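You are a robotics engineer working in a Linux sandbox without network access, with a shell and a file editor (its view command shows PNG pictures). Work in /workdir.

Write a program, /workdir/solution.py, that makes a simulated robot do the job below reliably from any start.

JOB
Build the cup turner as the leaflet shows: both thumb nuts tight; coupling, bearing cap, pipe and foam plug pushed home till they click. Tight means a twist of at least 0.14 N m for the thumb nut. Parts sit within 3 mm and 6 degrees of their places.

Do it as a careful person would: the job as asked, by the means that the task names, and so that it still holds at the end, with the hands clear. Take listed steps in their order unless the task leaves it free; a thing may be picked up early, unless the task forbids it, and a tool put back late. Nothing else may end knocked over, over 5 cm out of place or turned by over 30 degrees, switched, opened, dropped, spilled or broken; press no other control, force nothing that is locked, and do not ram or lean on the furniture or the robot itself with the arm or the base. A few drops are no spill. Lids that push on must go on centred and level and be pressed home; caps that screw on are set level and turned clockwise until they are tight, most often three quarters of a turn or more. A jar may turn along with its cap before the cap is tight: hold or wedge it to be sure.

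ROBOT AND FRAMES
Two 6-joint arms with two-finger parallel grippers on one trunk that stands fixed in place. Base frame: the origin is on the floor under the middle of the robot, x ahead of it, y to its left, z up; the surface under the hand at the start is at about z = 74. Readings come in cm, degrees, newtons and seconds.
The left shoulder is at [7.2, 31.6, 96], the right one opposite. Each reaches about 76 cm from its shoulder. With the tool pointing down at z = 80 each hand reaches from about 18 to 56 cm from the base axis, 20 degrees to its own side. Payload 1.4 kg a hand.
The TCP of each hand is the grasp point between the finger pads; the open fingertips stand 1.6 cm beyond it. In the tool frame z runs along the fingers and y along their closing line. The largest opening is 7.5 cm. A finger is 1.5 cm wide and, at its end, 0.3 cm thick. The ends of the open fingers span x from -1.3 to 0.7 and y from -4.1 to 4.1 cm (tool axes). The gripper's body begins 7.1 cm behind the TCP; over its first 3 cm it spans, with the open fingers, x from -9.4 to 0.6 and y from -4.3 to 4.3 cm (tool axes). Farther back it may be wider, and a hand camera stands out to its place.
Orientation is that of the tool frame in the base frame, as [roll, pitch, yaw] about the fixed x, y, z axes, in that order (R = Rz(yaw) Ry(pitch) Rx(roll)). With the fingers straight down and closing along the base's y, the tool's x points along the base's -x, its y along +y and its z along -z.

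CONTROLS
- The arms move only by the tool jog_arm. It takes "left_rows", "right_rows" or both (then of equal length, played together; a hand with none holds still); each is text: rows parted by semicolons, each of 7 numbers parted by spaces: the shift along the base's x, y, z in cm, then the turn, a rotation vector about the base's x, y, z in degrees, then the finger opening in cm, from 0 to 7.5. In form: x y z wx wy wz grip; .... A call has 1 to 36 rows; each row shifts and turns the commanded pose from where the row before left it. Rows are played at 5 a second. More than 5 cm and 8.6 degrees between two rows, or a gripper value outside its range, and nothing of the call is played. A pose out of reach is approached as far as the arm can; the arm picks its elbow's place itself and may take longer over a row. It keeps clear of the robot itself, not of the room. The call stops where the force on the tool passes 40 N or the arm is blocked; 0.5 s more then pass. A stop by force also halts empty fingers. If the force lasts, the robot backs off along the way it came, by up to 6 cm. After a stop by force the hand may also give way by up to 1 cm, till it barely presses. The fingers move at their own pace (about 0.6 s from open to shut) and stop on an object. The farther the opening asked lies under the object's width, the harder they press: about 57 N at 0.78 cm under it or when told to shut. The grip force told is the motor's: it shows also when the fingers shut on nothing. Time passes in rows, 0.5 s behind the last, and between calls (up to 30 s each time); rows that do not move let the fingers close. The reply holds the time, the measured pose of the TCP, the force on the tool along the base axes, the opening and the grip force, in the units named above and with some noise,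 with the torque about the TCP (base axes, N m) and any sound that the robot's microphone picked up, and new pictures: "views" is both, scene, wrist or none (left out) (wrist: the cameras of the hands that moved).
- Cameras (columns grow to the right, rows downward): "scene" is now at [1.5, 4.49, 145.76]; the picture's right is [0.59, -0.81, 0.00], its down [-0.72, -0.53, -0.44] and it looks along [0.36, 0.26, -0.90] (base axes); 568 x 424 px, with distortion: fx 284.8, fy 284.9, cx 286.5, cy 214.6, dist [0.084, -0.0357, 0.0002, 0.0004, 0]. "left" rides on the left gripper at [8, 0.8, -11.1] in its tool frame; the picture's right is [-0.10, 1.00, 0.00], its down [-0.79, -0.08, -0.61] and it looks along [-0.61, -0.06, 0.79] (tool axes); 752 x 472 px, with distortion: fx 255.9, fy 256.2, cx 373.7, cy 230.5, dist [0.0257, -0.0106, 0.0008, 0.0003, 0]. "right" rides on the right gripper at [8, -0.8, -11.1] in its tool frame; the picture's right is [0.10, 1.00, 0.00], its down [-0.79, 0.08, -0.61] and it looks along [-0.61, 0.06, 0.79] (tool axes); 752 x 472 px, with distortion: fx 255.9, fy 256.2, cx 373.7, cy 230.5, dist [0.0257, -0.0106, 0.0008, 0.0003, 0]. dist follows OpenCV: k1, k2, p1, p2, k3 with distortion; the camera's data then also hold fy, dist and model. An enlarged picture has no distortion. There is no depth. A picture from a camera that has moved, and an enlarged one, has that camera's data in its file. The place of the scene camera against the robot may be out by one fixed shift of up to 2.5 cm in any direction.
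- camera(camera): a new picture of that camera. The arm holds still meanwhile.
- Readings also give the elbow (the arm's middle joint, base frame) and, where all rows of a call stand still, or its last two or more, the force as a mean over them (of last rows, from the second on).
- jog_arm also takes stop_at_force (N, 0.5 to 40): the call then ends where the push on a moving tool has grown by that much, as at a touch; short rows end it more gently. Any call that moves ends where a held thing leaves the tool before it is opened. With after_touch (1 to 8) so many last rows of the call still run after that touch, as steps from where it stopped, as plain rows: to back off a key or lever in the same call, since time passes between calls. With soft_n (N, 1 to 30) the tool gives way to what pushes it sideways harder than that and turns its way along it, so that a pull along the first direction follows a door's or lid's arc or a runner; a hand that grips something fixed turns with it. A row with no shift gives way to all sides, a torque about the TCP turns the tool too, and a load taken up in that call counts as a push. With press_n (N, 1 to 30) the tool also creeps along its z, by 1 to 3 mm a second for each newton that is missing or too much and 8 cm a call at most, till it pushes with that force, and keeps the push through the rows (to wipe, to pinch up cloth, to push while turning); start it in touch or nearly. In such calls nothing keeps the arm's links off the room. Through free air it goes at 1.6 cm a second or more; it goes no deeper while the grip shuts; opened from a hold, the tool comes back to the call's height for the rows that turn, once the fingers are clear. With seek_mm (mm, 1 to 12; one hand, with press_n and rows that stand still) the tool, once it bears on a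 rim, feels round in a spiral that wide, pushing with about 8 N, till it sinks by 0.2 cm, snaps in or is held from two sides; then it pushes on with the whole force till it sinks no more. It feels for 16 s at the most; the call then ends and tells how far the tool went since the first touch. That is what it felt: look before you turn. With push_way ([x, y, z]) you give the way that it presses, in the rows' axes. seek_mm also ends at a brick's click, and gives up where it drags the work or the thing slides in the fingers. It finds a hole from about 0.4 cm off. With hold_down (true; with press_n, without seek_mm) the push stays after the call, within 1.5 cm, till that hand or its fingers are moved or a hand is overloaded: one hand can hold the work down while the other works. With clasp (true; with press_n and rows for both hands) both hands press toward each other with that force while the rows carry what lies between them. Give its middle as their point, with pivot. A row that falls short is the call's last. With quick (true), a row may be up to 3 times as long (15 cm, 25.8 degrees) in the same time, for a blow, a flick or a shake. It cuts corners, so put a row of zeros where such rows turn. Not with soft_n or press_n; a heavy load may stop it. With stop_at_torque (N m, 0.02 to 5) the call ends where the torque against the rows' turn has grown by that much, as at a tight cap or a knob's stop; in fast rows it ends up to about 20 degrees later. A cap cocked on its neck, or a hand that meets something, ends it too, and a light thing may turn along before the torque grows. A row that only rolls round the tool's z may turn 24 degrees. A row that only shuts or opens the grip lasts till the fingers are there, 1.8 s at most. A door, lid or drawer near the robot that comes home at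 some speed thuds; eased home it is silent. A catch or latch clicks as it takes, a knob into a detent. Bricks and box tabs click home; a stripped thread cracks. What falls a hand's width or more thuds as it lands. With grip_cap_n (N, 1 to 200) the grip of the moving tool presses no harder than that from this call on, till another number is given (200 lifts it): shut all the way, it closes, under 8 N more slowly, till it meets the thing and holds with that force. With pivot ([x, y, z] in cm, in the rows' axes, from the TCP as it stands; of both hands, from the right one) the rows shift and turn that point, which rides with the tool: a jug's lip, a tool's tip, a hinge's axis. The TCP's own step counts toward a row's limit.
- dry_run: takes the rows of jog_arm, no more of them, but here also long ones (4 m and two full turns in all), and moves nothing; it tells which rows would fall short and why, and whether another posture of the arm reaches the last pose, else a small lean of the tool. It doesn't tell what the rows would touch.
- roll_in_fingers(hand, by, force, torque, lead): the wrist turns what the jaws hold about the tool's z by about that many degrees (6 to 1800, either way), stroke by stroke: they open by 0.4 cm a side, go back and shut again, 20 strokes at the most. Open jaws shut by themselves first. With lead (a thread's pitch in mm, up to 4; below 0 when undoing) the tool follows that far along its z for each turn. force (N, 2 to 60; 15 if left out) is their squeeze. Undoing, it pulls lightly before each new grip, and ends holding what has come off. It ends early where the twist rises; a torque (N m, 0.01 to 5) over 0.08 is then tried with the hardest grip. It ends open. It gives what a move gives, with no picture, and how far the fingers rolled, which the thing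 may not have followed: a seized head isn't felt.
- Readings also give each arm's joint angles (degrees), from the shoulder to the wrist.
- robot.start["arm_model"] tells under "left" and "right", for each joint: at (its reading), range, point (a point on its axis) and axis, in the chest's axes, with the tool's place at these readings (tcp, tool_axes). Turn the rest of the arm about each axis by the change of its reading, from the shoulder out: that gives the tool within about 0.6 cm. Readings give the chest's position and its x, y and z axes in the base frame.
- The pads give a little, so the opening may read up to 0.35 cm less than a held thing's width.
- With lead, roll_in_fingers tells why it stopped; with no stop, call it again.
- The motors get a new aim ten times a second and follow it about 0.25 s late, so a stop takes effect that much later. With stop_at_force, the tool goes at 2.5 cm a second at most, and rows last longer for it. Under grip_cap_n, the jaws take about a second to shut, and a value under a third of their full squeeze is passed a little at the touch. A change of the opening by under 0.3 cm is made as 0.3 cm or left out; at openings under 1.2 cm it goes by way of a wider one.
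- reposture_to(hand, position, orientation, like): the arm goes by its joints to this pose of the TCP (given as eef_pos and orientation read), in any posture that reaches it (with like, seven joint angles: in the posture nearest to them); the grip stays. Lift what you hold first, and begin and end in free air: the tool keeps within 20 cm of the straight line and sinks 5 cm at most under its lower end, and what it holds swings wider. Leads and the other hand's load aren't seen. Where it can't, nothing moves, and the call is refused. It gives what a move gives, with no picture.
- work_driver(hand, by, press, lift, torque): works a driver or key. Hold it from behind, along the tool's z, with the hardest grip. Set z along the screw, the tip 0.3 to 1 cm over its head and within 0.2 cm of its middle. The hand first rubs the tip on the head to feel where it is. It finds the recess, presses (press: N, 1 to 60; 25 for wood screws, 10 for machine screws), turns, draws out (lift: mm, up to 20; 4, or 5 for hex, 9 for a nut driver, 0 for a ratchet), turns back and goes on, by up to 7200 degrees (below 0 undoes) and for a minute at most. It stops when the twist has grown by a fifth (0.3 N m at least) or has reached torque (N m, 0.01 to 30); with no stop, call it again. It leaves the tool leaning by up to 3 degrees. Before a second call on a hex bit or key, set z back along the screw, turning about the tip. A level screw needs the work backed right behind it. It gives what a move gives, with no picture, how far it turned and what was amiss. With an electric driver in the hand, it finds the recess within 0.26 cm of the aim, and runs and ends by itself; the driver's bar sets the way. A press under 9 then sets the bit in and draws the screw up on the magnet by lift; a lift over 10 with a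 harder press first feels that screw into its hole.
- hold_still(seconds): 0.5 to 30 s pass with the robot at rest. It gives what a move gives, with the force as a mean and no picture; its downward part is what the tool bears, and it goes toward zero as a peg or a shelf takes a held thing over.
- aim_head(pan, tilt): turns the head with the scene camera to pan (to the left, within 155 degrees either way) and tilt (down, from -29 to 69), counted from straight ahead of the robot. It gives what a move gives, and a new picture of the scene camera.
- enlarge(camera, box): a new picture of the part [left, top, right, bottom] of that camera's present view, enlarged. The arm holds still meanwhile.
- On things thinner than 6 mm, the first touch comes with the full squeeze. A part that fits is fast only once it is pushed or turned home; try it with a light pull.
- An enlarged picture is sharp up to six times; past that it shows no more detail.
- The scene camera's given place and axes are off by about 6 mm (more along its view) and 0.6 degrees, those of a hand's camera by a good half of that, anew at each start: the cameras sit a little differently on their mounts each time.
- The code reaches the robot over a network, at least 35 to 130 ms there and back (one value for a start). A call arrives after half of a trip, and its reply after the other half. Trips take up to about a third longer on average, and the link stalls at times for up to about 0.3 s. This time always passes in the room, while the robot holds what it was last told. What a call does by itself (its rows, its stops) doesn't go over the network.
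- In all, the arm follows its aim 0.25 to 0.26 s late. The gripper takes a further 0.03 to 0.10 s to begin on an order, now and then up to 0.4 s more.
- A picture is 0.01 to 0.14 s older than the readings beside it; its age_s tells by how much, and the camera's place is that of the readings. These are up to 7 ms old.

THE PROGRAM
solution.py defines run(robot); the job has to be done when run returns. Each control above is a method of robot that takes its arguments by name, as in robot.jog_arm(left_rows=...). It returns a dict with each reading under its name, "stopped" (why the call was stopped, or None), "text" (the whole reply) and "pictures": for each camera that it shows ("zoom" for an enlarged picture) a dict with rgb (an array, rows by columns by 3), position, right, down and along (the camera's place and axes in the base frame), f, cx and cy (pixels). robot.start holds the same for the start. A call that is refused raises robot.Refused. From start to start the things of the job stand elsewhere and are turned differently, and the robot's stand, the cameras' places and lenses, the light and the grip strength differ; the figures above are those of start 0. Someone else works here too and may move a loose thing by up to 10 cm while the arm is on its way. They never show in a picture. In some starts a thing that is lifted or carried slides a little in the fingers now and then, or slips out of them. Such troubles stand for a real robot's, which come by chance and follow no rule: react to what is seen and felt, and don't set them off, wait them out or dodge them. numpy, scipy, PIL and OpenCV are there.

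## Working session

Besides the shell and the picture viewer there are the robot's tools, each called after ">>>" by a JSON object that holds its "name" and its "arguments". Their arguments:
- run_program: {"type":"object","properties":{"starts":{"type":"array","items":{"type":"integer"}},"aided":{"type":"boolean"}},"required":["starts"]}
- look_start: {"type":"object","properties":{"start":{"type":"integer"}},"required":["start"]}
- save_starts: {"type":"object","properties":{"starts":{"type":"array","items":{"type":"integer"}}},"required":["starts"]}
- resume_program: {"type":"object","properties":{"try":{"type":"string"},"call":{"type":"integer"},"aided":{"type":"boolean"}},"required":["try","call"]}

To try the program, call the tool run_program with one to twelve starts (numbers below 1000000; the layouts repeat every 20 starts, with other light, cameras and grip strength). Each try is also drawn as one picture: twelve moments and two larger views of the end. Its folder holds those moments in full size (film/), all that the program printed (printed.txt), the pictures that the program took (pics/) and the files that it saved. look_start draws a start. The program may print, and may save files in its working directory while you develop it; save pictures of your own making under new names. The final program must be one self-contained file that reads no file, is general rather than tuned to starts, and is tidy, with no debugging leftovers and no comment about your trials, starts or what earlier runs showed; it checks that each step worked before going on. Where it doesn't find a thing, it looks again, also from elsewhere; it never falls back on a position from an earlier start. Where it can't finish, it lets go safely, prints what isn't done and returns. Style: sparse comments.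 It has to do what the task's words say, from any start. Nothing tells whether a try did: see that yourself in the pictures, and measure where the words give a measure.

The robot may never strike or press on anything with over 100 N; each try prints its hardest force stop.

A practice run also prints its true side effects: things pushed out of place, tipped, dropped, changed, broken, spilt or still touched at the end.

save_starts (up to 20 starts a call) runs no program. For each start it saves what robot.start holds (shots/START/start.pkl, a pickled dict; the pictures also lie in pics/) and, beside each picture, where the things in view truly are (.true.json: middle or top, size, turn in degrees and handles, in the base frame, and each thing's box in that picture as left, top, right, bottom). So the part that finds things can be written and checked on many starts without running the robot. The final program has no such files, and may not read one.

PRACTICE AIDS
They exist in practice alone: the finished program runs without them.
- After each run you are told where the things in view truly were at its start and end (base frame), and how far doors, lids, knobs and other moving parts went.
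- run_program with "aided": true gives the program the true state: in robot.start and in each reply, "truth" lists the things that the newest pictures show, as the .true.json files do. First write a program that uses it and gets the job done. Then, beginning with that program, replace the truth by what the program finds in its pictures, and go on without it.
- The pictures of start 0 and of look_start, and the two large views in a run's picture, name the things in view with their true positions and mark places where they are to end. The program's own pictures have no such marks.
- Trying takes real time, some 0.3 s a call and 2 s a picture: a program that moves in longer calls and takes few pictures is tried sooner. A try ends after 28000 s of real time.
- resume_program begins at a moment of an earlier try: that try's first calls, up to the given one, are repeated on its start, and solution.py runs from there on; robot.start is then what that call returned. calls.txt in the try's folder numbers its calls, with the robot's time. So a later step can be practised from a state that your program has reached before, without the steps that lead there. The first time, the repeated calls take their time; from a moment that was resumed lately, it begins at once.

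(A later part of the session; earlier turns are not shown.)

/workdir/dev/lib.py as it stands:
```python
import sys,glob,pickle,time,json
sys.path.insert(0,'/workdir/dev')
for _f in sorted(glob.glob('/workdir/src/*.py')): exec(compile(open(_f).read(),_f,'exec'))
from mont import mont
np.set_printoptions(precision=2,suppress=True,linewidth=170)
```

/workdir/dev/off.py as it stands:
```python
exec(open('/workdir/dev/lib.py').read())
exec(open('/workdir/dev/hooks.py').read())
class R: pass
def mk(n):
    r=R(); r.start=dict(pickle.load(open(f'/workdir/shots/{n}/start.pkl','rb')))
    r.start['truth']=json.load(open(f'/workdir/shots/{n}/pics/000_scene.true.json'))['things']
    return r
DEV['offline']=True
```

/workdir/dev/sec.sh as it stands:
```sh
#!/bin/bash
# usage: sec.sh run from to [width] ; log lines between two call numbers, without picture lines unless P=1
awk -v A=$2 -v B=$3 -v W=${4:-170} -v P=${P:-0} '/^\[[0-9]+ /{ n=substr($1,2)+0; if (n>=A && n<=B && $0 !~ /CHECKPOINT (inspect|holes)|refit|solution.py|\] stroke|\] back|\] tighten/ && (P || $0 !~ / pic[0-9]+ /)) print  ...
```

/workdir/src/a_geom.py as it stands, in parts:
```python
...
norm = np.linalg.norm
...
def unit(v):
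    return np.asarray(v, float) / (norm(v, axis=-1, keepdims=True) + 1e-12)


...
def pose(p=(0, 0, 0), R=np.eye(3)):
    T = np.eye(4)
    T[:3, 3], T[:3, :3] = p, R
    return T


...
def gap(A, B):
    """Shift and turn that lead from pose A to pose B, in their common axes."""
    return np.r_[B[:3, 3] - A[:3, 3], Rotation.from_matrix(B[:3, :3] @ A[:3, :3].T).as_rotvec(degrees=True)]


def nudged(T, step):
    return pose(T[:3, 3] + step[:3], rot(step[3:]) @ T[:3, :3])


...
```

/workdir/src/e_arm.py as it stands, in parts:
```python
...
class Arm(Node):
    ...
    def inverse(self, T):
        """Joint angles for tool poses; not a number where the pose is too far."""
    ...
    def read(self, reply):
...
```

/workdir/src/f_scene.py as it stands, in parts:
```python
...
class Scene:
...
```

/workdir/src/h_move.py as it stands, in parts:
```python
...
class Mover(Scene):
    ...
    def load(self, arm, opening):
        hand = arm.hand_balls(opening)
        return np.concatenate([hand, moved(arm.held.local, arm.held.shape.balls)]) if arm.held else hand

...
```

View /tmp/l.jpg

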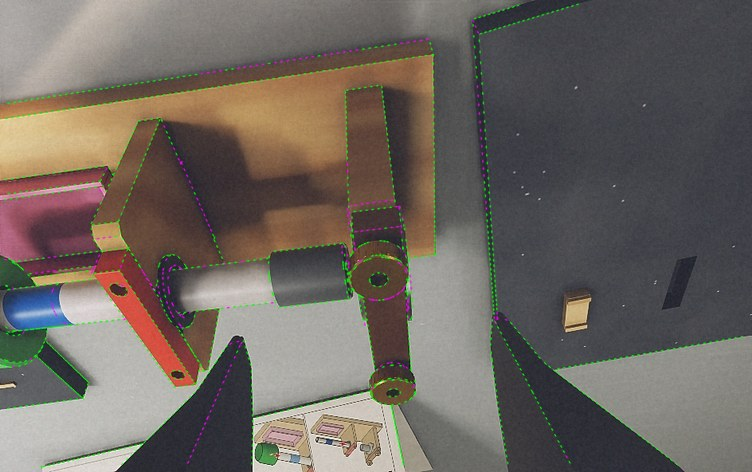

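```bash
cd /workdir && dev/sec.sh 057_start54 655 712 190 | grep -v "ways\|hold" | cut -c1-190; echo ...; dev/sec.sh 057_start54 815 850 190 | grep -v "ways\|hold"
```

```text
[655 1583s] fed 1.96 [ 0.6 -0.8 -0.4] [ 1.96 -0.08 0.13]
[661 1596s] try 0 [0. 0. 0.] 2.13
[662 1600s] fed -0.30 [ 2.1 3.2 -0.1] [-0.3 -0.29 0.09]
[662 1600s] touch left 6.38 [ 0.65 -0.67 -0.36] [ 0.26 -0.25 0.93]
[664 1605s] again False (MU motor bush bar n1 n2)
[666 1612s] press 0 -0.25 [ 0.03 0. -0.06] [ 0.3 -1. 0.4] ([ 0.6 0.5 -0.2] [-0.08 -0.11 -0.11 -0.36 0.48 0.09])
[667 1614s] press 2 0.04 [ 0.02 0. -0.19] [0.9 1.2 0.9] ([-0.4 1.8 -1.1] [-0.12 -0.38 -0.15 -0.68 1.04 -0.31])
[668 1616s] jog_arm stopped in row 5 (right hand): the arm was blocked
[668 1616s] press 1.60 -0.23 [-0.02 0. -0.28] [-0.3 -1.2 0.6] ([-1. -0.1 0.4] [-0.1 -0.35 -0.14 -0.59 0.98 -0.33])
[669 1617s] press 3.60 0.16 [-0.05 0. -0.2 ] [-0.1 -2.5 0.2] ([-0.1 1.3 -0.2] [-0.11 -0.39 -0.29 -0.74 0.95 -0.61])
[670 1619s] press 3.60 0.12 [-0.08 0. -0.15] [-1.1 -8.6 -1. ] ([ 1.1 2.8 -1.4] [-0.13 -0.37 -0.23 -0.65 0.78 -0.54])
[671 1621s] press 5.60 0.19 [-0.04 0. -0.08] [ -1.4 -10.1 -1.2] ([ 0.7 4.3 -0.1] [-0.13 -0.39 -0.19 -0.6 0.86 -0.74])
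[672 1622s] press 7.60 0.34 [-0.04 0. -0.06] [ -0.8 -11.9 1.5] ([-0.1 6.8 0.1] [-0.15 -0.4 -0.22 -0.52 0.93 -0.74])
[673 1624s] jog_arm stopped in row 5 (right hand): the arm was blocked
[673 1624s] press 3.84 -0.35 [-0.01 0. -0.25] [-0.4 -0.4 0.5] ([-0.2 0.2 -0.4] [ 0.09 -0.05 -0.16 -0.13 -0.03 0.02])
[674 1627s] jog_arm stopped in row 6 (right hand): the arm was blocked
[674 1627s] press 2.34 -0.11 [ 0.01 0. -0.4 ] [-0.4 -0.2 -0.9] ([-0.2 0.7 0.7] [ 0.02 -0.13 -0.11 -0.71 0.34 0.14])
[675 1628s] press 4.34 0.15 [-0.07 0. -0.29] [-0.5 -5.9 -0.8] ([ 0.3 3.1 -0.4] [-0.16 -0.35 -0.23 -0.78 0.97 -0.39])
[676 1630s] press 6.34 0.29 [-0.08 0. -0.17] [ -2.1 -10.9 -1.3] ([0.9 4.5 0.2] [-0.18 -0.34 -0.23 -0.73 0.94 -0.4 ])
[677 1632s] jog_arm stopped in row 5 (right hand): the arm was blocked
[677 1632s] pressed 3.33 0.29 stopped in row 5 (right hand): the arm was blocked False
[678 1634s] TROUBLE the pipe does not go on
[686 1648s] again False (MU bush bar n1 n2)
[689 1660s] try 0 [0. 0. 0.] 8.85
[690 1664s] fed 6.89 [-0.5 0.1 -0.3] [6.89 0.11 0.22]
[691 1670s] fed 2.12 [-2.2 -6.5 -1.5] [ 2.12 -0.17 0.12]
[697 1682s] try 0 [0. 0. 0.] 2.08
[698 1686s] fed -0.28 [-0.3 -3.5 -0.8] [-0.28 -0.25 0.13]
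[698 1686s] touch left 6.35 [ 0.65 -0.68 -0.35] [ 0.25 -0.24 0.94]
[700 1692s] again False (motor bush n1)
[702 1698s] press 0 -0.15 [-0.01 0. -0.12] [-2.9 -6. -0.2] ([-1. 1.8 -1.4] [-0.02 -0.1 -0.05 -0.45 0.09 0.08])
[703 1700s] press 2 -0.03 [-0.03 0. -0.1 ] [-2.6 -7. -1.4] ([ 0.5 -0.5 -0.4] [-0.16 -0.34 -0.13 -0.97 0.76 -0.19])
[704 1702s] press 4 0.11 [-0.08 0. 0.01] [-0.3 -4.1 0.3] ([-0.4 3.1 -1.2] [-0.14 -0.42 -0.18 -0.81 0.9 -0.4 ])
[705 1704s] jog_arm stopped in row 5 (right hand): the arm was blocked
[705 1704s] press 2.40 -0.43 [-0.05 0. -0.23] [-1.3 -1. 0.6] ([ 0.2 0.6 -0.9] [-0.14 -0.34 -0.23 -0.93 0.97 -0.08])
[706 1706s] jog_arm stopped in row 5 (right hand): the arm was blocked
[706 1706s] press 1.76 -0.12 [-0. 0. -0.35] [ 0. -1.9 0.1] ([0. 0.2 0. ] [-0.08 -0.27 -0.15 -0.56 0.75 -0.45])
[707 1708s] press 1.76 0.02 [-0.09 0. -0.13] [ 1.8 3.1 -0.6] ([-0.1 0.9 -0.4] [-0.17 -0.34 -0.25 -0.33 0.48 -0.5 ])
[708 1709s] press 3.76 0.13 [-0.08 0. -0.2 ] [-0.3 -5.8 0.4] ([ 0.3 1.9 -1.4] [-0.16 -0.39 -0.25 -0.51 0.71 -0.66])
[709 1711s] press 5.76 0.17 [-0.07 0. -0.1 ] [-1.1 -7.7 -0.1] ([-0.4 5.4 -0.9] [-0.18 -0.43 -0.28 -0.49 0.93 -0.74])
[710 1713s] jog_arm stopped in row 5 (right hand): the arm was blocked
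[710 1713s] press 3.10 -0.44 [-0.09 0. -0.28] [ 0.3 0.3 -0.1] ([ 0.5 -0.5 -0.3] [-0.08 -0.25 -0.24 -0.64 0.56 -0.25])
[711 1716s] jog_arm stopped in row 6 (right hand): the arm was blocked
[711 1716s] pressed 2.04 -0.44 stopped in row 6 (right hand): the arm was blocked False
[712 1717s] TROUBLE the pipe does not go on
...
[820 1975s] try 0 [0. 0. 0.] 8.94
[821 1979s] fed 7.02 [-1.5 -4.6 -1.2] [ 7.02 -0.07 0.13]
[822 1984s] fed 2.32 [-0.9 -3.4 -1.1] [2.32 0.1 0.17]
[827 1994s] try 0 [0. 0. 0.] 2.06
[828 1998s] fed 0.16 [ -3.1 -10.8 -1.8] [ 0.16 -0.19 -0.11]
[828 1998s] touch left 8.43 [ 0.59 -0.64 -0.48] [ 0.37 -0.31 0.87]
[832 2010s] press 0 -0.07 [ 0.12 -0. -0.06] [1.7 4.4 2.1] ([-0.1 -1.7 0.4] [-0.06 -0.01 -0.12 -0.11 0.15 -0.04])
[833 2012s] press 2 0.06 [-0.01 0. -0.09] [-2.2 -8.9 -2.5] ([ 0. 1.7 -1.9] [-0.1 -0.27 -0.08 -0.61 0.53 -0.28])
[834 2013s] press 4 0.17 [-0.02 0. -0.03] [-0.5 -5.4 0.1] ([-0.3 1.6 -0.6] [-0.15 -0.32 -0.1 -0.7 0.47 -0.26])
[835 2015s] jog_arm stopped in row 5 (right hand): the arm was blocked
[835 2015s] press 2.40 -0.16 [ 0.04 -0. -0.11] [0.4 0.1 0.1] ([-0.3 0.7 0.2] [-0.08 -0.22 -0.15 -0.25 0.13 -0.01])
[836 2018s] jog_arm stopped in row 5 (right hand): the arm was blocked
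[836 2018s] press 1.76 -0.21 [-0.05 0. -0.14] [-0.9 -0.6 -0.9] ([-0.6 0.3 0.5] [-0.09 -0.22 -0.05 -0.75 0.5 -0.05])
[837 2019s] press 3.76 0.17 [-0.05 0. -0.06] [0.5 0.9 3.8] ([-0.3 3. -0.4] [-0.06 -0.34 -0.01 -1.08 0.62 0.04])
[838 2021s] press 3.76 0.29 [-0.01 0. 0.02] [1.4 2.5 2. ] ([0. 2.7 0.6] [-0.05 -0.32 -0.03 -0.85 0.45 -0.03])
[839 2023s] jog_arm stopped in row 5 (right hand): the arm was blocked
[839 2023s] press 2.30 -0.06 [-0.06 0. -0.15] [0.5 0.4 0.5] ([-0.4 -0.7 -0.2] [-0. -0.17 -0.09 -0.9 0.23 0.14])
[840 2025s] press 4.30 0.24 [-0.09 0. 0. ] [1.5 3.6 1.4] ([-0.3 3.4 -1.2] [-0.06 -0.33 -0.05 -0.8 0.53 -0.23])
[841 2026s] press 4.30 0.19 [-0.14 0. -0.05] [-0.4 -7.7 -0.4] ([0.3 2.9 0. ] [-0.06 -0.34 -0.01 -0.8 0.53 -0.23])
[842 2028s] press 6.30 0.29 [-0.08 0. -0.02] [-1.1 -9.2 -0.9] ([ 0.4 4.4 -0.7] [-0.06 -0.36 -0.02 -0.9 0.73 -0.08])
[843 2030s] press 8.30 0.53 [-0. -0. 0.12] [ -2.5 -14.9 -1.4] ([ 0.5 6.1 -1.8] [-0.03 -0.31 -0.04 -0.96 0.65 -0.18])
[844 2032s] jog_arm heard: snap | stopped in row 5 (right hand): the arm was blocked
[844 2032s] pressed 4.12 0.53 stopped in row 5 (right hand): the arm was blocked True
[849 2038s] pipe sits [-0.04 -0.15 0.04 3.28 0.14 1.39]
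[849 2038s] CHECKPOINT foam plug
```

```bash
cd /workdir && cat > dev/blk5.py <<'EOF'
exec(open('/workdir/dev/off.py').read())
for run in sys.argv[1:]:
    L = pickle.load(open(f'/workdir/runs/{run}/log.pkl', 'rb')); st = pickle.load(open(f'/workdir/runs/{run}/start.pkl', 'rb'))
    r = R(); r.start = st; s = Scene(r)
    P = lambda rep, side: pose(rep[side + '_eef_pos'], Rotation.from_euler('xyz', rep[side + '_orientation'], degrees=True).as_matrix())
    cmd = {a.side: P(st, a.side) for a in s.arms}; last = st
    for i, (name, k, rep) in enumerate(L):
        if name != 'jog_arm': continue
        for a in s.arms:
            rows = k.get(a.side + '_rows')
            if not rows: continue
            qs = []
            for row in rows.split(';'):
                cmd[a.side] = nudged(cmd[a.side], np.array(row.split()[:6], float)); qs.append(a.inverse(cmd[a.side]))
            blocked = rep['stopped'] and 'blocked' in rep['stopped'] and a.side in rep['stopped']
            q0 = a.inverse(P(last, a.side)); lead = gap(P(last, a.side), cmd[a.side])
            if (blocked or 'ALL' in os.environ and len(k) > 2 and 'left_rows' in k and 'right_rows' in k and a.side == 'right'):
                print(run[-2:], i + 1, a.side[0], 'B' if blocked else ' ', f"dt {rep['t'] - last['t']:.1f}", 'q', q0.round(0), 'dq', (qs[-1] - q0).round(1), 'minelbow', np.min(np.array(qs)[:, 2]).round(1), 'lead', lead.round(1))
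            if rep['stopped']: cmd[a.side] = P(rep, a.side)
        last = rep
EOF
export OMP_NUM_THREADS=1; python dev/blk5.py $(cd runs; ls -d 057_* 054_*) | cut -c1-175 | head -50; ALL=1 python dev/blk5.py 057_start54 | cut -c1-175 | head -14;  ALL=1 python dev/blk5.py 057_start57 | cut -c1-175 | sed -n 7,18p
```

```text
24 564 r B dt 2.1 q [ 70.  61.  51.  24. 102. -33.] dq [ 1.8  0.4 -4.  -7.6 -4.2  0.5] minelbow 46.5 lead [-1.7  5.1  4.2 11.8 -0.8  4.6]
24 569 r B dt 2.0 q [ 70.  61.  49.  26. 102. -33.] dq [  2.5  -0.5  -2.2 -13.1  -5.8   0.1] minelbow 46.5 lead [-2.5  6.6  5.5 16.1 -1.6  7. ]
40 751 r B dt 2.1 q [ 65.  63.  48.  26.  96. -41.] dq [ 2.2  0.  -2.6 -8.7 -3.9  1.2] minelbow 44.7 lead [-1.8  5.2  3.9 11.8 -1.4  4.3]
45 706 r B dt 2.1 q [ 60.  47.  70.  31.  75. -26.] dq [ 2.  -0.4 -3.1 -9.  -2.1  0.5] minelbow 65.9 lead [-0.1  5.3  4.2 11.7 -4.3  2.8]
45 712 r B dt 2.3 q [ 60.  48.  69.  31.  75. -26.] dq [ 1.1 -1.4 -0.3 -8.2 -2.5  0.1] minelbow 67.3 lead [-0.   3.8  3.2  9.6 -3.   2.6]
53 880 r B dt 2.1 q [ 49.  57.  55.  35.  79. -43.] dq [  3.3  -0.3  -1.9 -13.   -7.7  -0.2] minelbow 52.0 lead [-1.1  7.7  4.8 15.4 -5.3  8.4]
54 668 r B dt 2.1 q [ 70.  58.  54.  22. 100. -28.] dq [ 0.6 -0.7 -1.2 -4.2 -2.3  0.2] minelbow 52.5 lead [-0.5  2.4  2.6  6.4 -0.5  2.2]
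54 673 r B dt 2.2 q [ 70.  60.  52.  23. 100. -27.] dq [  1.9  -0.4  -2.7 -11.   -5.1   0.3] minelbow 48.1 lead [-1.9  5.7  5.3 14.5 -1.4  5.7]
54 674 r B dt 2.4 q [ 70.  60.  50.  26. 101. -27.] dq [  1.   -2.8   3.7 -11.6  -4.   -0.2] minelbow 51.7 lead [-1.1  3.6  3.3 10.9 -1.1  4. ]
54 677 r B dt 2.1 q [ 70.  59.  52.  23. 100. -27.] dq [ 1.6 -0.4 -2.4 -9.6 -4.3  0.2] minelbow 48.7 lead [-1.6  5.   4.7 12.7 -1.3  4.9]
54 705 r B dt 2.2 q [ 71.  61.  49.  26. 101. -27.] dq [ 1.1 -0.2 -2.3 -5.2 -2.   0.2] minelbow 46.2 lead [-0.8  3.2  3.1  7.9 -1.1  2.5]
54 706 r B dt 2.1 q [ 71.  61.  48.  28. 102. -27.] dq [ 0.7 -2.3  3.1 -9.  -3.1 -0.2] minelbow 50.1 lead [-0.7  2.8  2.4  8.3 -0.8  3.1]
54 710 r B dt 2.2 q [ 71.  61.  48.  26. 101. -27.] dq [ 1.6 -0.3 -2.2 -9.1 -3.8  0.1] minelbow 45.3 lead [-1.5  4.7  4.1 11.8 -1.3  4.5]
54 711 r B dt 2.3 q [ 71.  61.  47.  29. 101. -27.] dq [  0.8  -2.6   3.5 -10.4  -3.3  -0.2] minelbow 48.6 lead [-0.9  3.2  2.9  9.6 -1.   3.4]
54 738 r B dt 2.1 q [ 71.  62.  46.  28. 101. -26.] dq [ 1.1 -0.2 -1.7 -7.1 -2.5  0.2] minelbow 43.8 lead [-0.9  3.6  3.   9.1 -1.1  2.9]
54 739 r B dt 2.2 q [ 71.  63.  45.  30. 102. -27.] dq [ 0.7 -2.   2.6 -8.5 -3.1  0.1] minelbow 47.1 lead [-0.8  2.8  2.3  8.2 -0.5  2.8]
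54 742 r B dt 2.2 q [ 71.  62.  47.  28. 101. -27.] dq [ 1.1  0.1 -1.9 -6.8 -3.   0.4] minelbow 43.9 lead [-1.   3.6  2.8  9.  -0.6  3. ]
54 743 r B dt 2.1 q [ 71.  62.  46.  30. 102. -26.] dq [ 0.6 -2.1  3.  -8.9 -3.  -0. ] minelbow 48.4 lead [-0.6  2.7  2.3  8.2 -0.7  2.7]
54 772 r B dt 2.2 q [ 71.  63.  44.  30. 101. -26.] dq [ 1.6 -0.3 -2.1 -9.7 -3.3  0.3] minelbow 40.8 lead [-1.4  4.9  4.2 12.3 -1.6  3.9]
54 773 r B dt 2.3 q [ 71.  63.  43.  32. 102. -26.] dq [ 0.8 -2.5  3.  -9.7 -3.5 -0.4] minelbow 44.2 lead [-0.9  3.3  2.9  9.4 -0.9  3.6]
54 775 r B dt 2.2 q [ 71.  62.  45.  29. 101. -26.] dq [ 1.2 -0.  -2.6 -6.4 -3.   0.1] minelbow 42.1 lead [-1.1  3.8  3.3  9.2 -0.9  3.4]
54 776 r B dt 2.1 q [ 71.  63.  43.  31. 102. -26.] dq [ 0.9 -1.7  1.4 -7.2 -2.7 -0.3] minelbow 44.0 lead [-0.8  2.8  2.6  7.6 -0.8  3. ]
54 804 r B dt 2.1 q [ 71.  65.  39.  34. 101. -26.] dq [  2.   -0.4  -3.1 -11.7  -4.7   0.2] minelbow 34.9 lead [-1.9  6.   5.5 15.5 -1.7  5.4]
54 805 r B dt 2.4 q [ 71.  66.  38.  36. 102. -25.] dq [  0.8  -4.1   6.4 -13.3  -4.6  -0.4] minelbow 40.6 lead [-1.1  3.7  3.2 11.4 -0.8  4.4]
54 806 r B dt 2.1 q [ 71.  63.  44.  30. 103. -26.] dq [ 0.6 -0.4 -2.  -4.2 -3.7  0.4] minelbow 41.5 lead [-0.9  2.8  2.5  7.2  0.6  2.9]
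54 808 r B dt 2.1 q [ 71.  64.  42.  31. 101. -26.] dq [ 1.1  0.  -2.5 -6.2 -2.8  0.1] minelbow 39.2 lead [-1.   3.7  3.1  8.9 -0.9  3.1]
54 835 r B dt 2.2 q [ 71.  66.  38.  35. 101. -26.] dq [ 1.2 -0.3 -1.7 -7.1 -2.7  0.1] minelbow 35.2 lead [-1.   3.7  3.1  9.2 -1.1  3.1]
54 836 r B dt 2.1 q [ 71.  67.  36.  37. 102. -26.] dq [ 0.7 -2.3  3.2 -8.6 -3.   0.1] minelbow 38.0 lead [-0.8  2.8  2.2  8.  -0.4  2.8]
54 839 r B dt 2.1 q [ 71.  67.  35.  36. 101. -26.] dq [ 1.2 -0.  -1.7 -7.  -2.9  0.3] minelbow 32.9 lead [-1.   3.7  2.8  9.1 -0.7  3. ]
54 844 r B dt 2.1 q [ 71.  68.  33.  37. 101. -25.] dq [  2.1  -0.   -3.  -12.4  -5.3   0.3] minelbow 29.1 lead [-2.1  6.2  5.2 15.8 -1.3  5.8]
54 409 r   dt 1.9 q [ 59.  59.  59.  35.  74. -24.] dq [ 0.   0.2  0.9 -1.4 -0.1 -0.1] minelbow 59.1 lead [-0.   0.1 -0.5  0.4 -0.1  0.2]
54 410 r   dt 1.6 q [ 59.  59.  60.  33.  74. -24.] dq [ 0.1  1.2  1.1  1.3  0.1 -0.2] minelbow 60.1 lead [-0.8 -1.3 -1.9 -3.2  1.8  0.2]
54 411 r   dt 1.7 q [ 59.  59.  60.  33.  74. -24.] dq [-0.   2.6  1.8  2.4  0.3 -0.1] minelbow 61.0 lead [-1.3 -2.4 -3.6 -6.   3.2 -0. ]
54 412 r   dt 1.6 q [ 59.  59.  60.  33.  74. -24.] dq [-0.   3.3  2.3  3.2  0.6  0. ] minelbow 61.6 lead [-1.7 -3.3 -4.5 -7.9  4.  -0.3]
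54 413 r   dt 1.7 q [ 59.  60.  60.  33.  74. -24.] dq [-0.1  3.8  2.9  3.7  0.5 -0.1] minelbow 62.0 lead [-2.  -3.9 -5.2 -9.1  4.8 -0.3]
54 414 r   dt 1.6 q [ 59.  60.  60.  33.  74. -24.] dq [-0.   3.7  2.9  3.6  0.7  0. ] minelbow 62.0 lead [-2.  -3.9 -5.2 -9.1  4.6 -0.3]
54 415 r   dt 1.7 q [ 59.  60.  60.  34.  74. -24.] dq [0.  4.4 3.3 4.2 0.7 0. ] minelbow 62.4 lead [ -2.4  -4.5  -6.  -10.5   5.5  -0.3]
54 416 r   dt 1.6 q [ 59.  59.  60.  33.  74. -24.] dq [-0.1  3.3  1.9  3.4  0.6 -0.1] minelbow 61.6 lead [-1.6 -3.2 -4.3 -7.7  3.9 -0.3]
54 417 r   dt 1.7 q [ 59.  60.  60.  33.  74. -24.] dq [-0.   1.2  1.   1.5  0.3 -0.1] minelbow 60.3 lead [-0.7 -1.4 -1.9 -3.4  1.6 -0.1]
54 418 r   dt 1.8 q [ 59.  60.  60.  33.  74. -24.] dq [ 0.  -0.5  0.1 -0.3 -0.1 -0.1] minelbow 59.1 lead [ 0.   0.2  0.4  0.6 -0.3  0.1]
54 666 r   dt 1.6 q [ 70.  58.  54.  22. 100. -28.] dq [-0.2 -0.5  0.3 -0.3 -0.1 -0.2] minelbow 53.3 lead [ 0.2 -0.   0.4  0.4 -0.3 -0. ]
54 667 r   dt 1.7 q [ 70.  59.  53.  24. 100. -28.] dq [ 0.1 -1.7  2.2 -4.8 -1.4 -0.2] minelbow 54.6 lead [-0.2  1.2  1.5  4.3 -0.6  1.3]
54 668 r B dt 2.1 q [ 70.  58.  54.  22. 100. -28.] dq [ 0.6 -0.7 -1.2 -4.2 -2.3  0.2] minelbow 52.5 lead [-0.5  2.4  2.6  6.4 -0.5  2.2]
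54 669 r   dt 1.7 q [ 70.  59.  53.  24. 100. -28.] dq [ 0.7 -1.2  0.8 -5.9 -2.1  0. ] minelbow 52.9 lead [-0.6  2.3  2.1  6.4 -0.7  2.2]
57 411 r   dt 1.7 q [ 56.  60.  63.  33.  71. -29.] dq [0.3 6.9 4.3 3.7 2.8 0.2] minelbow 66.2 lead [ -3.4  -6.   -8.3 -14.    6.1  -0.7]
57 412 r   dt 1.7 q [ 56.  60.  63.  33.  71. -29.] dq [0.2 5.2 4.1 1.9 2.  0.3] minelbow 65.7 lead [ -2.6  -4.5  -6.7 -10.4   4.8  -0.6]
57 413 r   dt 1.6 q [ 56.  60.  63.  33.  71. -29.] dq [ 0.3  2.9  3.5 -0.4  1.   0.3] minelbow 65.0 lead [-1.6 -2.4 -4.3 -5.5  2.7 -0.3]
57 414 r   dt 1.6 q [ 56.  60.  63.  33.  71. -29.] dq [ 0.2  1.1  2.2 -1.7  0.2  0.2] minelbow 64.3 lead [-0.6 -0.7 -1.9 -1.4  0.8 -0. ]
57 589 r   dt 1.6 q [ 68.  62.  50.  29.  98. -33.] dq [ 0.3 -0.1  0.1 -0.8  0.5 -0.3] minelbow 49.7 lead [-0.1  0.3  0.3  0.5 -0.8  0.2]
57 590 r   dt 1.7 q [ 68.  62.  50.  30.  99. -33.] dq [ 0.7 -1.1  1.5 -4.3 -0.8 -0.3] minelbow 50.5 lead [-0.4  1.5  1.1  3.8 -1.   1.4]
57 591 r   dt 1.6 q [ 68.  62.  51.  29.  98. -33.] dq [ 1.1 -0.4 -1.2 -4.3 -1.5 -0.2] minelbow 48.7 lead [-0.7  2.7  2.1  5.8 -1.2  2.3]
57 592 r   dt 1.7 q [ 68.  62.  49.  30.  98. -33.] dq [ 1.5 -0.6 -0.8 -7.5 -2.3 -0.2] minelbow 47.5 lead [-1.   3.9  2.8  8.8 -1.8  3.2]
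57 593 r   dt 1.7 q [ 68.  62.  49.  30.  98. -33.] dq [ 1.9 -0.4 -1.7 -9.3 -3.1 -0.2] minelbow 46.7 lead [-1.3  5.   3.7 11.4 -2.1  4.2]
57 594 r   dt 1.7 q [ 68.  62.  48.  31.  98. -33.] dq [  2.3  -0.8  -1.5 -12.   -4.2  -0.3] minelbow 46.1 lead [-1.7  6.1  4.7 14.3 -2.5  5.4]
57 595 r   dt 1.6 q [ 68.  63.  48.  31.  98. -33.] dq [  2.6  -0.6  -2.1 -14.2  -5.2  -0.2] minelbow 44.9 lead [-2.1  7.1  5.6 17.  -2.7  6.5]
57 596 r   dt 1.9 q [ 68.  63.  47.  31.  98. -33.] dq [  1.4  -1.9   1.6 -10.2  -3.   -0.6] minelbow 46.7 lead [-1.   4.1  3.2 10.3 -2.1  4. ]
```

```bash
cd /workdir && cat > dev/blk6.py <<'EOF'
exec(open('/workdir/dev/off.py').read())
rows_=[]
for run in sys.argv[1:]:
    L = pickle.load(open(f'/workdir/runs/{run}/log.pkl', 'rb')); st = pickle.load(open(f'/workdir/runs/{run}/start.pkl', 'rb'))
    P = lambda rep, side: pose(rep[side + '_eef_pos'], Rotation.from_euler('xyz', rep[side + '_orientation'], degrees=True).as_matrix())
    cmd = {a: P(st, a) for a in ('left', 'right')}; last = st
    for i, (name, k, rep) in enumerate(L):
        if name != 'jog_arm': continue
        for a in cmd:
            rows = k.get(a + '_rows')
            if not rows: continue
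            for row in rows.split(';'): cmd[a] = nudged(cmd[a], np.array(row.split()[:6], float))
            blocked = bool(rep['stopped'] and 'blocked' in rep['stopped'] and a in rep['stopped'])
            lead = gap(P(last, a), cmd[a]); mv = gap(P(last, a), P(rep, a)); end = gap(P(rep, a), cmd[a])
            if norm(end[:3]) > 1.5 and (blocked or not rep['stopped']):
                rows_.append((blocked, run[-2:], i + 1, a[0], len(rows.split(';')), norm(end[:3]), norm(end[3:]), norm(mv[:3]), np.array(last[a + '_ft_force']), np.array(rep[a + '_ft_force']), unit(end[:3]), last[a + '_gripper_width']))
            if rep['stopped']: cmd[a] = P(rep, a)
        last = rep
print(len(rows_), sum(r[0] for r in rows_))
for r in rows_:
    if r[3] == 'r' and 1.5 < r[-1] < 2.3 and r[1] in ('54', '57', '45', '40'):
        print('B' if r[0] else ' ', *r[1:5], f'err {r[5]:.1f} {r[6]:.0f} mv {r[7]:.2f}', 'F0', r[8], f'{r[8] @ r[10]:.1f}', 'F1', r[9], f'{r[9] @ r[10]:.1f}')
EOF
export OMP_NUM_THREADS=1; python dev/blk6.py $(cd runs; ls -d 057_*) | cut -c1-130 | head -64
```

```text
941 28
  40 733 r 17 err 1.8 3 mv 0.96 F0 [-0.9 -1.8 -0.4] -1.7 F1 [-0.4 -1.9 -0.3] -1.8
  40 743 r 17 err 2.0 3 mv 2.52 F0 [0.8 2.5 0.3] 1.8 F1 [ 1.1 -0.9  0. ] -0.9
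  40 748 r 5 err 1.9 3 mv 0.20 F0 [1.5 2.9 1.4] 2.7 F1 [2.  1.3 0.6] 0.9
  40 749 r 5 err 3.5 6 mv 0.20 F0 [2.  1.3 0.6] 0.9 F1 [ 0.8 -2.9 -1. ] -3.0
  40 750 r 5 err 5.0 10 mv 0.15 F0 [ 0.8 -2.9 -1. ] -3.0 F1 [ -1.2 -11.1  -1.1] -9.0
B 40 751 r 5 err 7.5 15 mv 0.73 F0 [ -1.2 -11.1  -1.1] -9.1 F1 [-0.1 -0.4 -0.7] -0.7
  40 752 r 6 err 3.8 7 mv 0.67 F0 [-0.1 -0.4 -0.7] -0.7 F1 [3.8 1.5 1.7] 1.1
  40 753 r 5 err 4.3 8 mv 0.10 F0 [3.8 1.5 1.7] 1.1 F1 [-1.4 -8.1  0.2] -5.7
  40 754 r 5 err 5.9 11 mv 0.09 F0 [-1.4 -8.1  0.2] -5.6 F1 [ -4.1 -17.1  -1.5] -12.7
  40 755 r 5 err 7.4 15 mv 0.24 F0 [ -4.1 -17.1  -1.5] -12.4 F1 [  0.2 -10.8   1.4] -7.3
  40 756 r 5 err 4.4 8 mv 0.29 F0 [  0.2 -10.8   1.4] -7.2 F1 [-0.5 -7.3  0.8] -4.8
  40 757 r 5 err 1.9 3 mv 0.14 F0 [-0.5 -7.3  0.8] -4.5 F1 [-0.4 -3.4  0. ] -2.3
  45 698 r 17 err 2.3 4 mv 2.45 F0 [ 0.3 -2.2 -1.1] -2.3 F1 [-0.1 -1.6 -1.1] -1.9
  45 703 r 5 err 2.1 4 mv 0.19 F0 [-0.2 -0.4 -0.1] -0.4 F1 [ 1.  -1.2 -0.2] -1.0
  45 704 r 5 err 3.7 7 mv 0.07 F0 [ 1.  -1.2 -0.2] -1.0 F1 [-1.4 -6.4  0. ] -5.0
  45 705 r 5 err 5.2 10 mv 0.11 F0 [-1.4 -6.4  0. ] -5.0 F1 [-0.3 -5.6  1. ] -3.8
B 45 706 r 5 err 7.5 15 mv 0.76 F0 [-0.3 -5.6  1. ] -3.9 F1 [0.4 0.2 0.1] 0.2
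  45 707 r 6 err 3.7 7 mv 0.65 F0 [0.4 0.2 0.1] 0.2 F1 [-0.3 -3.5  1.3] -1.6
  45 708 r 5 err 4.1 8 mv 0.19 F0 [-0.3 -3.5  1.3] -2.0 F1 [ 2.4 -2.7  0.2] -2.1
  45 709 r 5 err 5.6 11 mv 0.11 F0 [ 2.4 -2.7  0.2] -2.0 F1 [ 1.2 -8.5 -1.1] -7.4
  45 710 r 5 err 7.1 14 mv 0.11 F0 [ 1.2 -8.5 -1.1] -7.3 F1 [ -1.5 -12.8   0.5] -9.6
  45 711 r 5 err 8.6 17 mv 0.14 F0 [ -1.5 -12.8   0.5] -9.4 F1 [ -1.7 -14.7   0.1] -11.1
B 45 712 r 6 err 5.7 12 mv 0.85 F0 [ -1.7 -14.7   0.1] -11.7 F1 [-0.2 -0.9 -0.1] -0.8
  54 644 r 5 err 1.7 2 mv 2.77 F0 [ 1.7  0.  -0.4] 0.1 F1 [ 1.3 -0.5 -2.3] -1.9
  54 662 r 17 err 2.0 4 mv 2.51 F0 [ 1.2  4.9 -0.9] 2.0 F1 [ 2.1  3.2 -0.1] 1.7
  54 667 r 5 err 1.8 3 mv 0.29 F0 [ 0.3 -1.   0.4] -0.2 F1 [0.9 1.2 0.9] 1.3
B 54 668 r 5 err 3.8 8 mv 0.25 F0 [0.9 1.2 0.9] 1.4 F1 [-0.3 -1.2  0.6] -0.4
  54 669 r 5 err 2.8 6 mv 0.39 F0 [-0.3 -1.2  0.6] -0.3 F1 [-0.1 -2.5  0.2] -1.5
  54 670 r 5 err 3.1 6 mv 0.07 F0 [-0.1 -2.5  0.2] -1.7 F1 [-1.1 -8.6 -1. ] -6.9
  54 671 r 5 err 4.7 9 mv 0.11 F0 [-1.1 -8.6 -1. ] -6.7 F1 [ -1.4 -10.1  -1.2] -7.9
  54 672 r 5 err 6.2 12 mv 0.16 F0 [ -1.4 -10.1  -1.2] -7.7 F1 [ -0.8 -11.9   1.5] -7.3
B 54 673 r 5 err 8.6 18 mv 0.67 F0 [ -0.8 -11.9   1.5] -7.6 F1 [-0.4 -0.4  0.5] 0.1
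B 54 674 r 6 err 4.9 10 mv 0.24 F0 [-0.4 -0.4  0.5] 0.2 F1 [-0.4 -0.2 -0.9] -0.7
  54 675 r 5 err 3.6 7 mv 0.29 F0 [-0.4 -0.2 -0.9] -0.7 F1 [-0.5 -5.9 -0.8] -4.6
  54 676 r 5 err 5.3 10 mv 0.21 F0 [-0.5 -5.9 -0.8] -4.7 F1 [ -2.1 -10.9  -1.3] -8.2
B 54 677 r 5 err 7.6 16 mv 0.58 F0 [ -2.1 -10.9  -1.3] -8.4 F1 [ 0.  -0.4  0.6] 0.1
  54 698 r 17 err 1.5 2 mv 2.43 F0 [ 1.2  1.4 -1.4] -0.5 F1 [-0.3 -3.5 -0.8] -2.5
  54 704 r 5 err 2.8 5 mv 0.20 F0 [-2.6 -7.  -1.4] -5.3 F1 [-0.3 -4.1  0.3] -2.5
B 54 705 r 5 err 5.1 10 mv 0.56 F0 [-0.3 -4.1  0.3] -2.7 F1 [-1.3 -1.   0.6] -0.1
B 54 706 r 5 err 3.6 7 mv 0.30 F0 [-1.3 -1.   0.6] 0.0 F1 [ 0.  -1.9  0.1] -1.2
  54 708 r 5 err 3.1 6 mv 0.12 F0 [ 1.8  3.1 -0.6] 1.6 F1 [-0.3 -5.8  0.4] -4.0
  54 709 r 5 err 4.8 9 mv 0.12 F0 [-0.3 -5.8  0.4] -4.0 F1 [-1.1 -7.7 -0.1] -5.6
B 54 710 r 5 err 7.0 15 mv 0.61 F0 [-1.1 -7.7 -0.1] -5.7 F1 [ 0.3  0.3 -0.1] 0.1
B 54 711 r 6 err 4.2 9 mv 0.25 F0 [ 0.3  0.3 -0.1] 0.1 F1 [-0.3 -0.4 -0.6] -0.6
  54 731 r 15 err 1.9 3 mv 2.12 F0 [ 0.9  1.9 -0.1] 1.1 F1 [-0.1 -4.5 -0.9] -3.5
  54 736 r 5 err 1.5 3 mv 0.23 F0 [-0.4  0.4  0.8] 0.9 F1 [-1.8 -6.4 -0.6] -4.7
  54 737 r 5 err 3.1 6 mv 0.20 F0 [-1.8 -6.4 -0.6] -4.9 F1 [-0.5 -3.6  0.5] -2.3
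B 54 738 r 5 err 5.2 11 mv 0.40 F0 [-0.5 -3.6  0.5] -2.4 F1 [-0.5 -0.1  0.5] 0.3
B 54 739 r 5 err 3.8 8 mv 0.07 F0 [-0.5 -0.1  0.5] 0.3 F1 [-0.6  0.4 -0.3] 0.2
  54 740 r 5 err 2.9 6 mv 0.33 F0 [-0.6  0.4 -0.3] 0.2 F1 [-2.4 -7.7 -0.2] -5.3
  54 741 r 5 err 3.0 6 mv 0.22 F0 [-2.4 -7.7 -0.2] -5.7 F1 [0.7 0.7 1.2] 1.1
B 54 742 r 5 err 5.3 11 mv 0.60 F0 [0.7 0.7 1.2] 1.1 F1 [ 0.1 -0.7  0. ] -0.6
B 54 743 r 5 err 3.5 7 mv 0.27 F0 [ 0.1 -0.7  0. ] -0.5 F1 [-0.6 -1.  -0.6] -1.0
  54 764 r 14 err 1.8 4 mv 1.94 F0 [ 2.   3.8 -0.3] 2.4 F1 [-1.1 -3.2 -1.1] -3.0
  54 769 r 5 err 1.6 3 mv 0.28 F0 [-2.1 -8.5 -1.6] -6.5 F1 [ 2.1  4.5 -0.2] 2.5
  54 770 r 5 err 3.3 7 mv 0.14 F0 [ 2.1  4.5 -0.2] 2.9 F1 [ 0.2 -3.8 -1. ] -3.5
  54 771 r 5 err 4.9 10 mv 0.09 F0 [ 0.2 -3.8 -1. ] -3.5 F1 [ -3.2 -12.5  -1.2] -9.6
B 54 772 r 5 err 7.1 14 mv 0.59 F0 [ -3.2 -12.5  -1.2] -9.4 F1 [0.2 0.  0.2] 0.1
B 54 773 r 6 err 4.4 9 mv 0.17 F0 [0.2 0.  0.2] 0.1 F1 [-0.8 -0.9 -0.4] -0.7
  54 774 r 5 err 3.3 7 mv 0.27 F0 [-0.8 -0.9 -0.4] -0.8 F1 [ -3.1 -10.9  -1.9] -8.5
B 54 775 r 5 err 5.4 11 mv 0.25 F0 [ -3.1 -10.9  -1.9] -8.6 F1 [-0.6  0.   0.6] 0.5
B 54 776 r 5 err 3.9 8 mv 0.03 F0 [-0.6  0.   0.6] 0.5 F1 [-1.6 -0.8  0.3] -0.0
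  54 795 r 15 err 2.2 4 mv 1.90 F0 [0.6 3.  0. ] 2.0 F1 [-0.9 -3.3 -1. ] -2.9
```

```bash
cd /workdir && grep -n "passed\|force on" runs/057_start51/log.txt | cut -c1-200 | head -3; dev/sec.sh 057_start51 405 480 170 | grep -v "ways" | head -50; echo ==== 56; P=1 dev/sec.sh 057_start56 375 397 200 | grep -v "ways" | tail -22
```

```text
511:[620 1500s]     jog_arm stopped in row 1 (right hand): the force on the tool passed its limit at 40 N (the readings are from after the stop); the commanded pose is now the measured one
[405 973s] jog_arm heard: snap
[406 974s] squeezed 24 6.29 [ 1.9 -0.9 -1.1] snap
[408 978s] CHECKPOINT bush
[418 1006s] gripped bush 1.82 1.75 [ 0.01 0.03 0.02 0.01 -0.06 -0.13]
[419 1007s] lifted [ 0.3 -0.3 -0.8] [-0.31 0.02 0.87 -0.21 0.4 0.21]
[426 1034s] weigh left [-0.18 0.04 0.13 -0.19 -4.21 0.05] (0.42 0.43)
[426 1034s] weigh left [-0.17 0.04 0.12 -0.19 -3.77 0.03] (0.45 0.43)
[426 1034s] weigh left [-0.18 0.04 0.15 -0.16 -3.04 -0.01] (0.41 0.45)
[426 1034s] weigh left [-0.21 0.04 0.19 -0.15 -4.15 0.01] (0.41 0.45)
[426 1034s] weigh left [ 0.23 0.04 0.77 -0.2 1.2 0.85] (0.33 0.41)
[426 1034s] weigh left [ 1.16 0.01 2.12 -0.09 -0. -0.01] (0.30 0.18)
[426 1034s] hold [-0.16 0.04 0.13 -0.2 -3.47 0.01] 0.01
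[432 1063s] try 0 [0. 0. 0.] 2.76
[433 1067s] fed 1.93 [2.6 6.2 3.1] [-0.09 0.33 1.93]
[434 1071s] fed -0.02 [-0.2 -0.4 1.3] [ 0.04 0.14 -0.02]
[438 1075s] bush sits [ 0.51 0.01 0.18 0.61 0.26 -1.1 ]
[438 1075s] TROUBLE the bush does not sit right
[448 1104s] gripped bush 1.82 1.76 [-0.09 0.02 -0.07 -0.12 0.23 0.11]
[449 1105s] lifted [ 0.7 0. -1. ] [-0.14 0.06 0.86 0.18 0.2 0.03]
[450 1105s] comes along (0.54 0.28)
[454 1110s] weigh scene [-0.04 -0.02 -0.05 -0.59 0. 0.98] (0.48 0.40)
[454 1110s] weigh scene [-0.02 -0.01 -0.08 -0.48 -1.94 0.71] (0.48 0.40)
[454 1110s] weigh scene [-0.06 -0.01 -0.02 -0.58 0.72 0.61] (0.46 0.37)
[454 1110s] weigh scene [-0.08 -0. 0.01 -0.51 -2. 0.59] (0.42 0.39)
[454 1110s] weigh scene [-0.04 0. 1.8 0. 0. -0. ] (0.33 0.29)
[454 1110s] weigh scene [-0.05 0. 2.4 0. 0. -0. ] (0.30 0.24)
[454 1110s] hold [-0.05 -0.02 -0.04 -0.51 -0.1 1.12] 0.00
[457 1122s] again False (bush)
[458 1128s] try 0 [0. 0. 0.] 2.63
[459 1131s] fed 1.94 [-0.7 0.4 0.3] [-0.01 0.12 1.94]
[460 1135s] fed 0.17 [-1.6 0.3 3.7] [-0.02 0.11 0.17]
[464 1140s] bush sits [ 0.03 -0.02 -0. -0.3 0. 0.2 ]
[464 1140s] CHECKPOINT bearing cap
[467 1146s] inspect bearing cap [-0.52 0.44 -0.73] ((61.75 1.29 B1 90 0) (44.91 1.09 B1 12 12))
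[470 1154s] inspect bearing cap [ 0.64 -0.23 -0.73] ((128.73 1.21 B1 90 0) (5.10 0.34 B1 10 10))
[477 1165s] gripped bearing cap 1.40 1.32 [ 0.08 0.01 -0.01 -0.26 -0.22 0.04]
[478 1167s] lifted [-0.5 0.4 -0.2] [-0.11 -0.05 1.14 0.11 0.15 -0.41]
==== 56
[382 864s] again False (MU motor bar n2)
[382 864s] pic75 left x1.0 1.5s base:0.64/150(0.34) leaflet:0.70/89(0.23) B1:0.75/88(0.18) B2:0.85/90(0.28) PU:0.69/44(0.35) pipe:0.48/37(0.30) foam:0.50/62(0.24) bush:0.66/34(0.33) tray:0.64/48(0.3
[383 867s] jog_arm left hand out of reach, approached as far as the arm can: row 1 (row 1: the arm would meet the other arm; short by 0.4 cm and 1.0 degrees)
[384 868s] jog_arm left hand out of reach, approached as far as the arm can: row 1 (row 1: the arm would meet the other arm; short by 0.7 cm and 4.0 degrees)
[385 868s] jog_arm left hand out of reach, approached as far as the arm can: row 1 (row 1: the arm would meet the other arm; short by 1.0 cm and 6.0 degrees)
[386 869s] jog_arm left hand out of reach, approached as far as the arm can: row 1 (row 1: the arm would meet the other arm; short by 0.6 cm and 1.0 degrees) | right hand out of reach, approached 
[386 869s] press 0 0.01 [-0.02 -0.02 -0.13] [-1. -4.5 0.2] ([-1.8 0. -0.4] [ -11.49 -3.17 6.93 53.23 -99.5 -100.44])
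[387 870s] jog_arm left hand out of reach, approached as far as the arm can: row 1 (row 1: the arm would meet the other arm; short by 0.7 cm and 3.0 degrees) | right hand out of reach, approached 
[387 870s] press 2 0.01 [-0.03 -0.02 -0.14] [-2.3 -5.8 0.2] ([-1.1 0.6 -0.3] [ -11.48 -3.17 6.94 53.23 -99.5 -100.44])
[388 871s] jog_arm left hand out of reach, approached as far as the arm can: row 1 (row 1: the arm would meet the other arm; short by 0.9 cm and 3.0 degrees) | right hand out of reach, approached 
[388 871s] press 4 0.02 [-0.03 -0.02 -0.14] [-1.4 -5.7 -1.9] ([-1.8 0.4 -1.3] [ -11.48 -3.17 6.94 53.23 -99.5 -100.44])
[389 872s] jog_arm left hand out of reach, approached as far as the arm can: row 1 (row 1: the arm would meet the other arm; short by 0.9 cm and 3.0 degrees) | right hand out of reach, approached 
[389 872s] press 6 0.02 [-0.03 -0.02 -0.14] [-1. -5.7 -1. ] ([-1.5 -0.5 0.1] [ -11.47 -3.17 6.95 53.23 -99.5 -100.44])
[390 872s] jog_arm left hand out of reach, approached as far as the arm can: row 1 (row 1: the arm would meet the other arm; short by 0.9 cm and 3.0 degrees) | right hand out of reach, approached 
[390 872s] press 8 0.02 [-0.03 -0.02 -0.14] [-1.8 -5. -0.8] ([-1.4 0.3 -2.1] [ -11.47 -3.17 6.95 53.23 -99.5 -100.44])
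[391 873s] jog_arm left hand out of reach, approached as far as the arm can: row 1 (row 1: the arm would meet the other arm; short by 0.8 cm and 3.0 degrees) | right hand out of reach, approached 
[394 878s] pressed 10 0.02 None False
[395 881s] jog_arm left hand out of reach, approached as far as the arm can: row 11 (row 11: the arm would meet the robot's body; short by 0.7 cm and 8.0 degrees)
[396 881s] again False (PU)
[396 881s] pic76 right x1.9 3.6s coup:0.44/81(0.04) R:0.51/175 leaflet:0.86/120(0.41) B1:0.84/47(0.47) base:0.70/78(0.38) motor:0.69/44(0.67) PU:0.65/410(0.38)
[396 881s] stays 5.01 -0.11 [-0.01 -5.04 -2.23]
[396 881s] TROUBLE the coupling does not go on
```

```bash
cd /workdir && dev/sec.sh 057_start56 368 383 330 | grep -v "ways" | tail -12; echo === ; dev/sec.sh 057_start51 612 628 260 | grep -v "ways"; grep -h "out of reach, app" runs/057_*/log.txt runs/054_*/log.txt | sed 's/.*row [0-9]*: //; s/; short by/ /' | awk '{k=$0; sub(/ +[0-9.]+ cm.*/,"",k); n[k]++} END{for(k in n) print n[k], k}'; grep -c "out of reach, app" runs/057_*/log.txt | tr '\n' ' '
```

```text
[373 838s] weigh left [ 0.05 0.03 -0.04 -0.02 0.21 -0.1 ] (0.44 0.44)
[373 838s] weigh left [ 0.06 0.02 -0.03 -0.09 0.12 -0.11] (0.43 0.43)
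[373 838s] weigh left [ 0.9 0.01 1.58 -0.11 0.26 -0.21] (0.20 0.12)
[373 838s] weigh left [ 1.2 0.01 2.1 -0.11 0.25 -0.21] (0.24 0.12)
[373 838s] hold [ 0.05 0.03 -0.03 0.04 0.26 -0.13] 0.00
[379 860s] try 0 [0. 0. 0.] 1.59
[380 862s] jog_arm right hand out of reach, approached as far as the arm can: row 11 (row 11: the arm would meet the other arm; short by 0.9 cm and 1.0 degrees)
[380 862s] fed 0.11 [1. 0.4 0.3] [ 0.11 -0.05 0.32]
[380 862s] touch left 4.43 [ 0.13 -0.85 -0.51] [ 0.11 -0.49 0.86]
[381 864s] jog_arm left hand out of reach, approached as far as the arm can: row 1 (row 1: the arm would meet the other arm; short by 1.1 cm and 5.0 degrees)
[382 864s] again False (MU motor bar n2)
[383 867s] jog_arm left hand out of reach, approached as far as the arm can: row 1 (row 1: the arm would meet the other arm; short by 0.4 cm and 1.0 degrees)
===
[620 1500s] jog_arm stopped in row 1 (right hand): the force on the tool passed its limit at 40 N (the readings are from after the stop)
[621 1501s] gripped foam plug 5.60 4.44 [ 0.09 0.09 0.18 0.18 -0.19 0.02]
[622 1503s] lifted [-2. -1.5 0.2] [-0.3 -0.21 0.8 -0.49 0.58 -0.03]
[625 1506s] hold [-0.04 0. 0.01 0.02 0.01 0.33] 0.00
11 the arm would meet the other arm
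5 joint 4, 6 at its end (1 is at the shoulder)
1 the arm would meet the robot's body
runs/057_start40/log.txt:5 runs/057_start42/log.txt:0 runs/057_start45/log.txt:0 runs/057_start48/log.txt:0 runs/057_start51/log.txt:0 runs/057_start53/log.txt:0 runs/057_start54/log.txt:0 runs/057_start55/log.txt:0 runs/057_start56/log.txt:12 runs/057_start57/log.txt:0 runs/057_start59/log.txt:0 runs/057_start66/log.txt:0 
```

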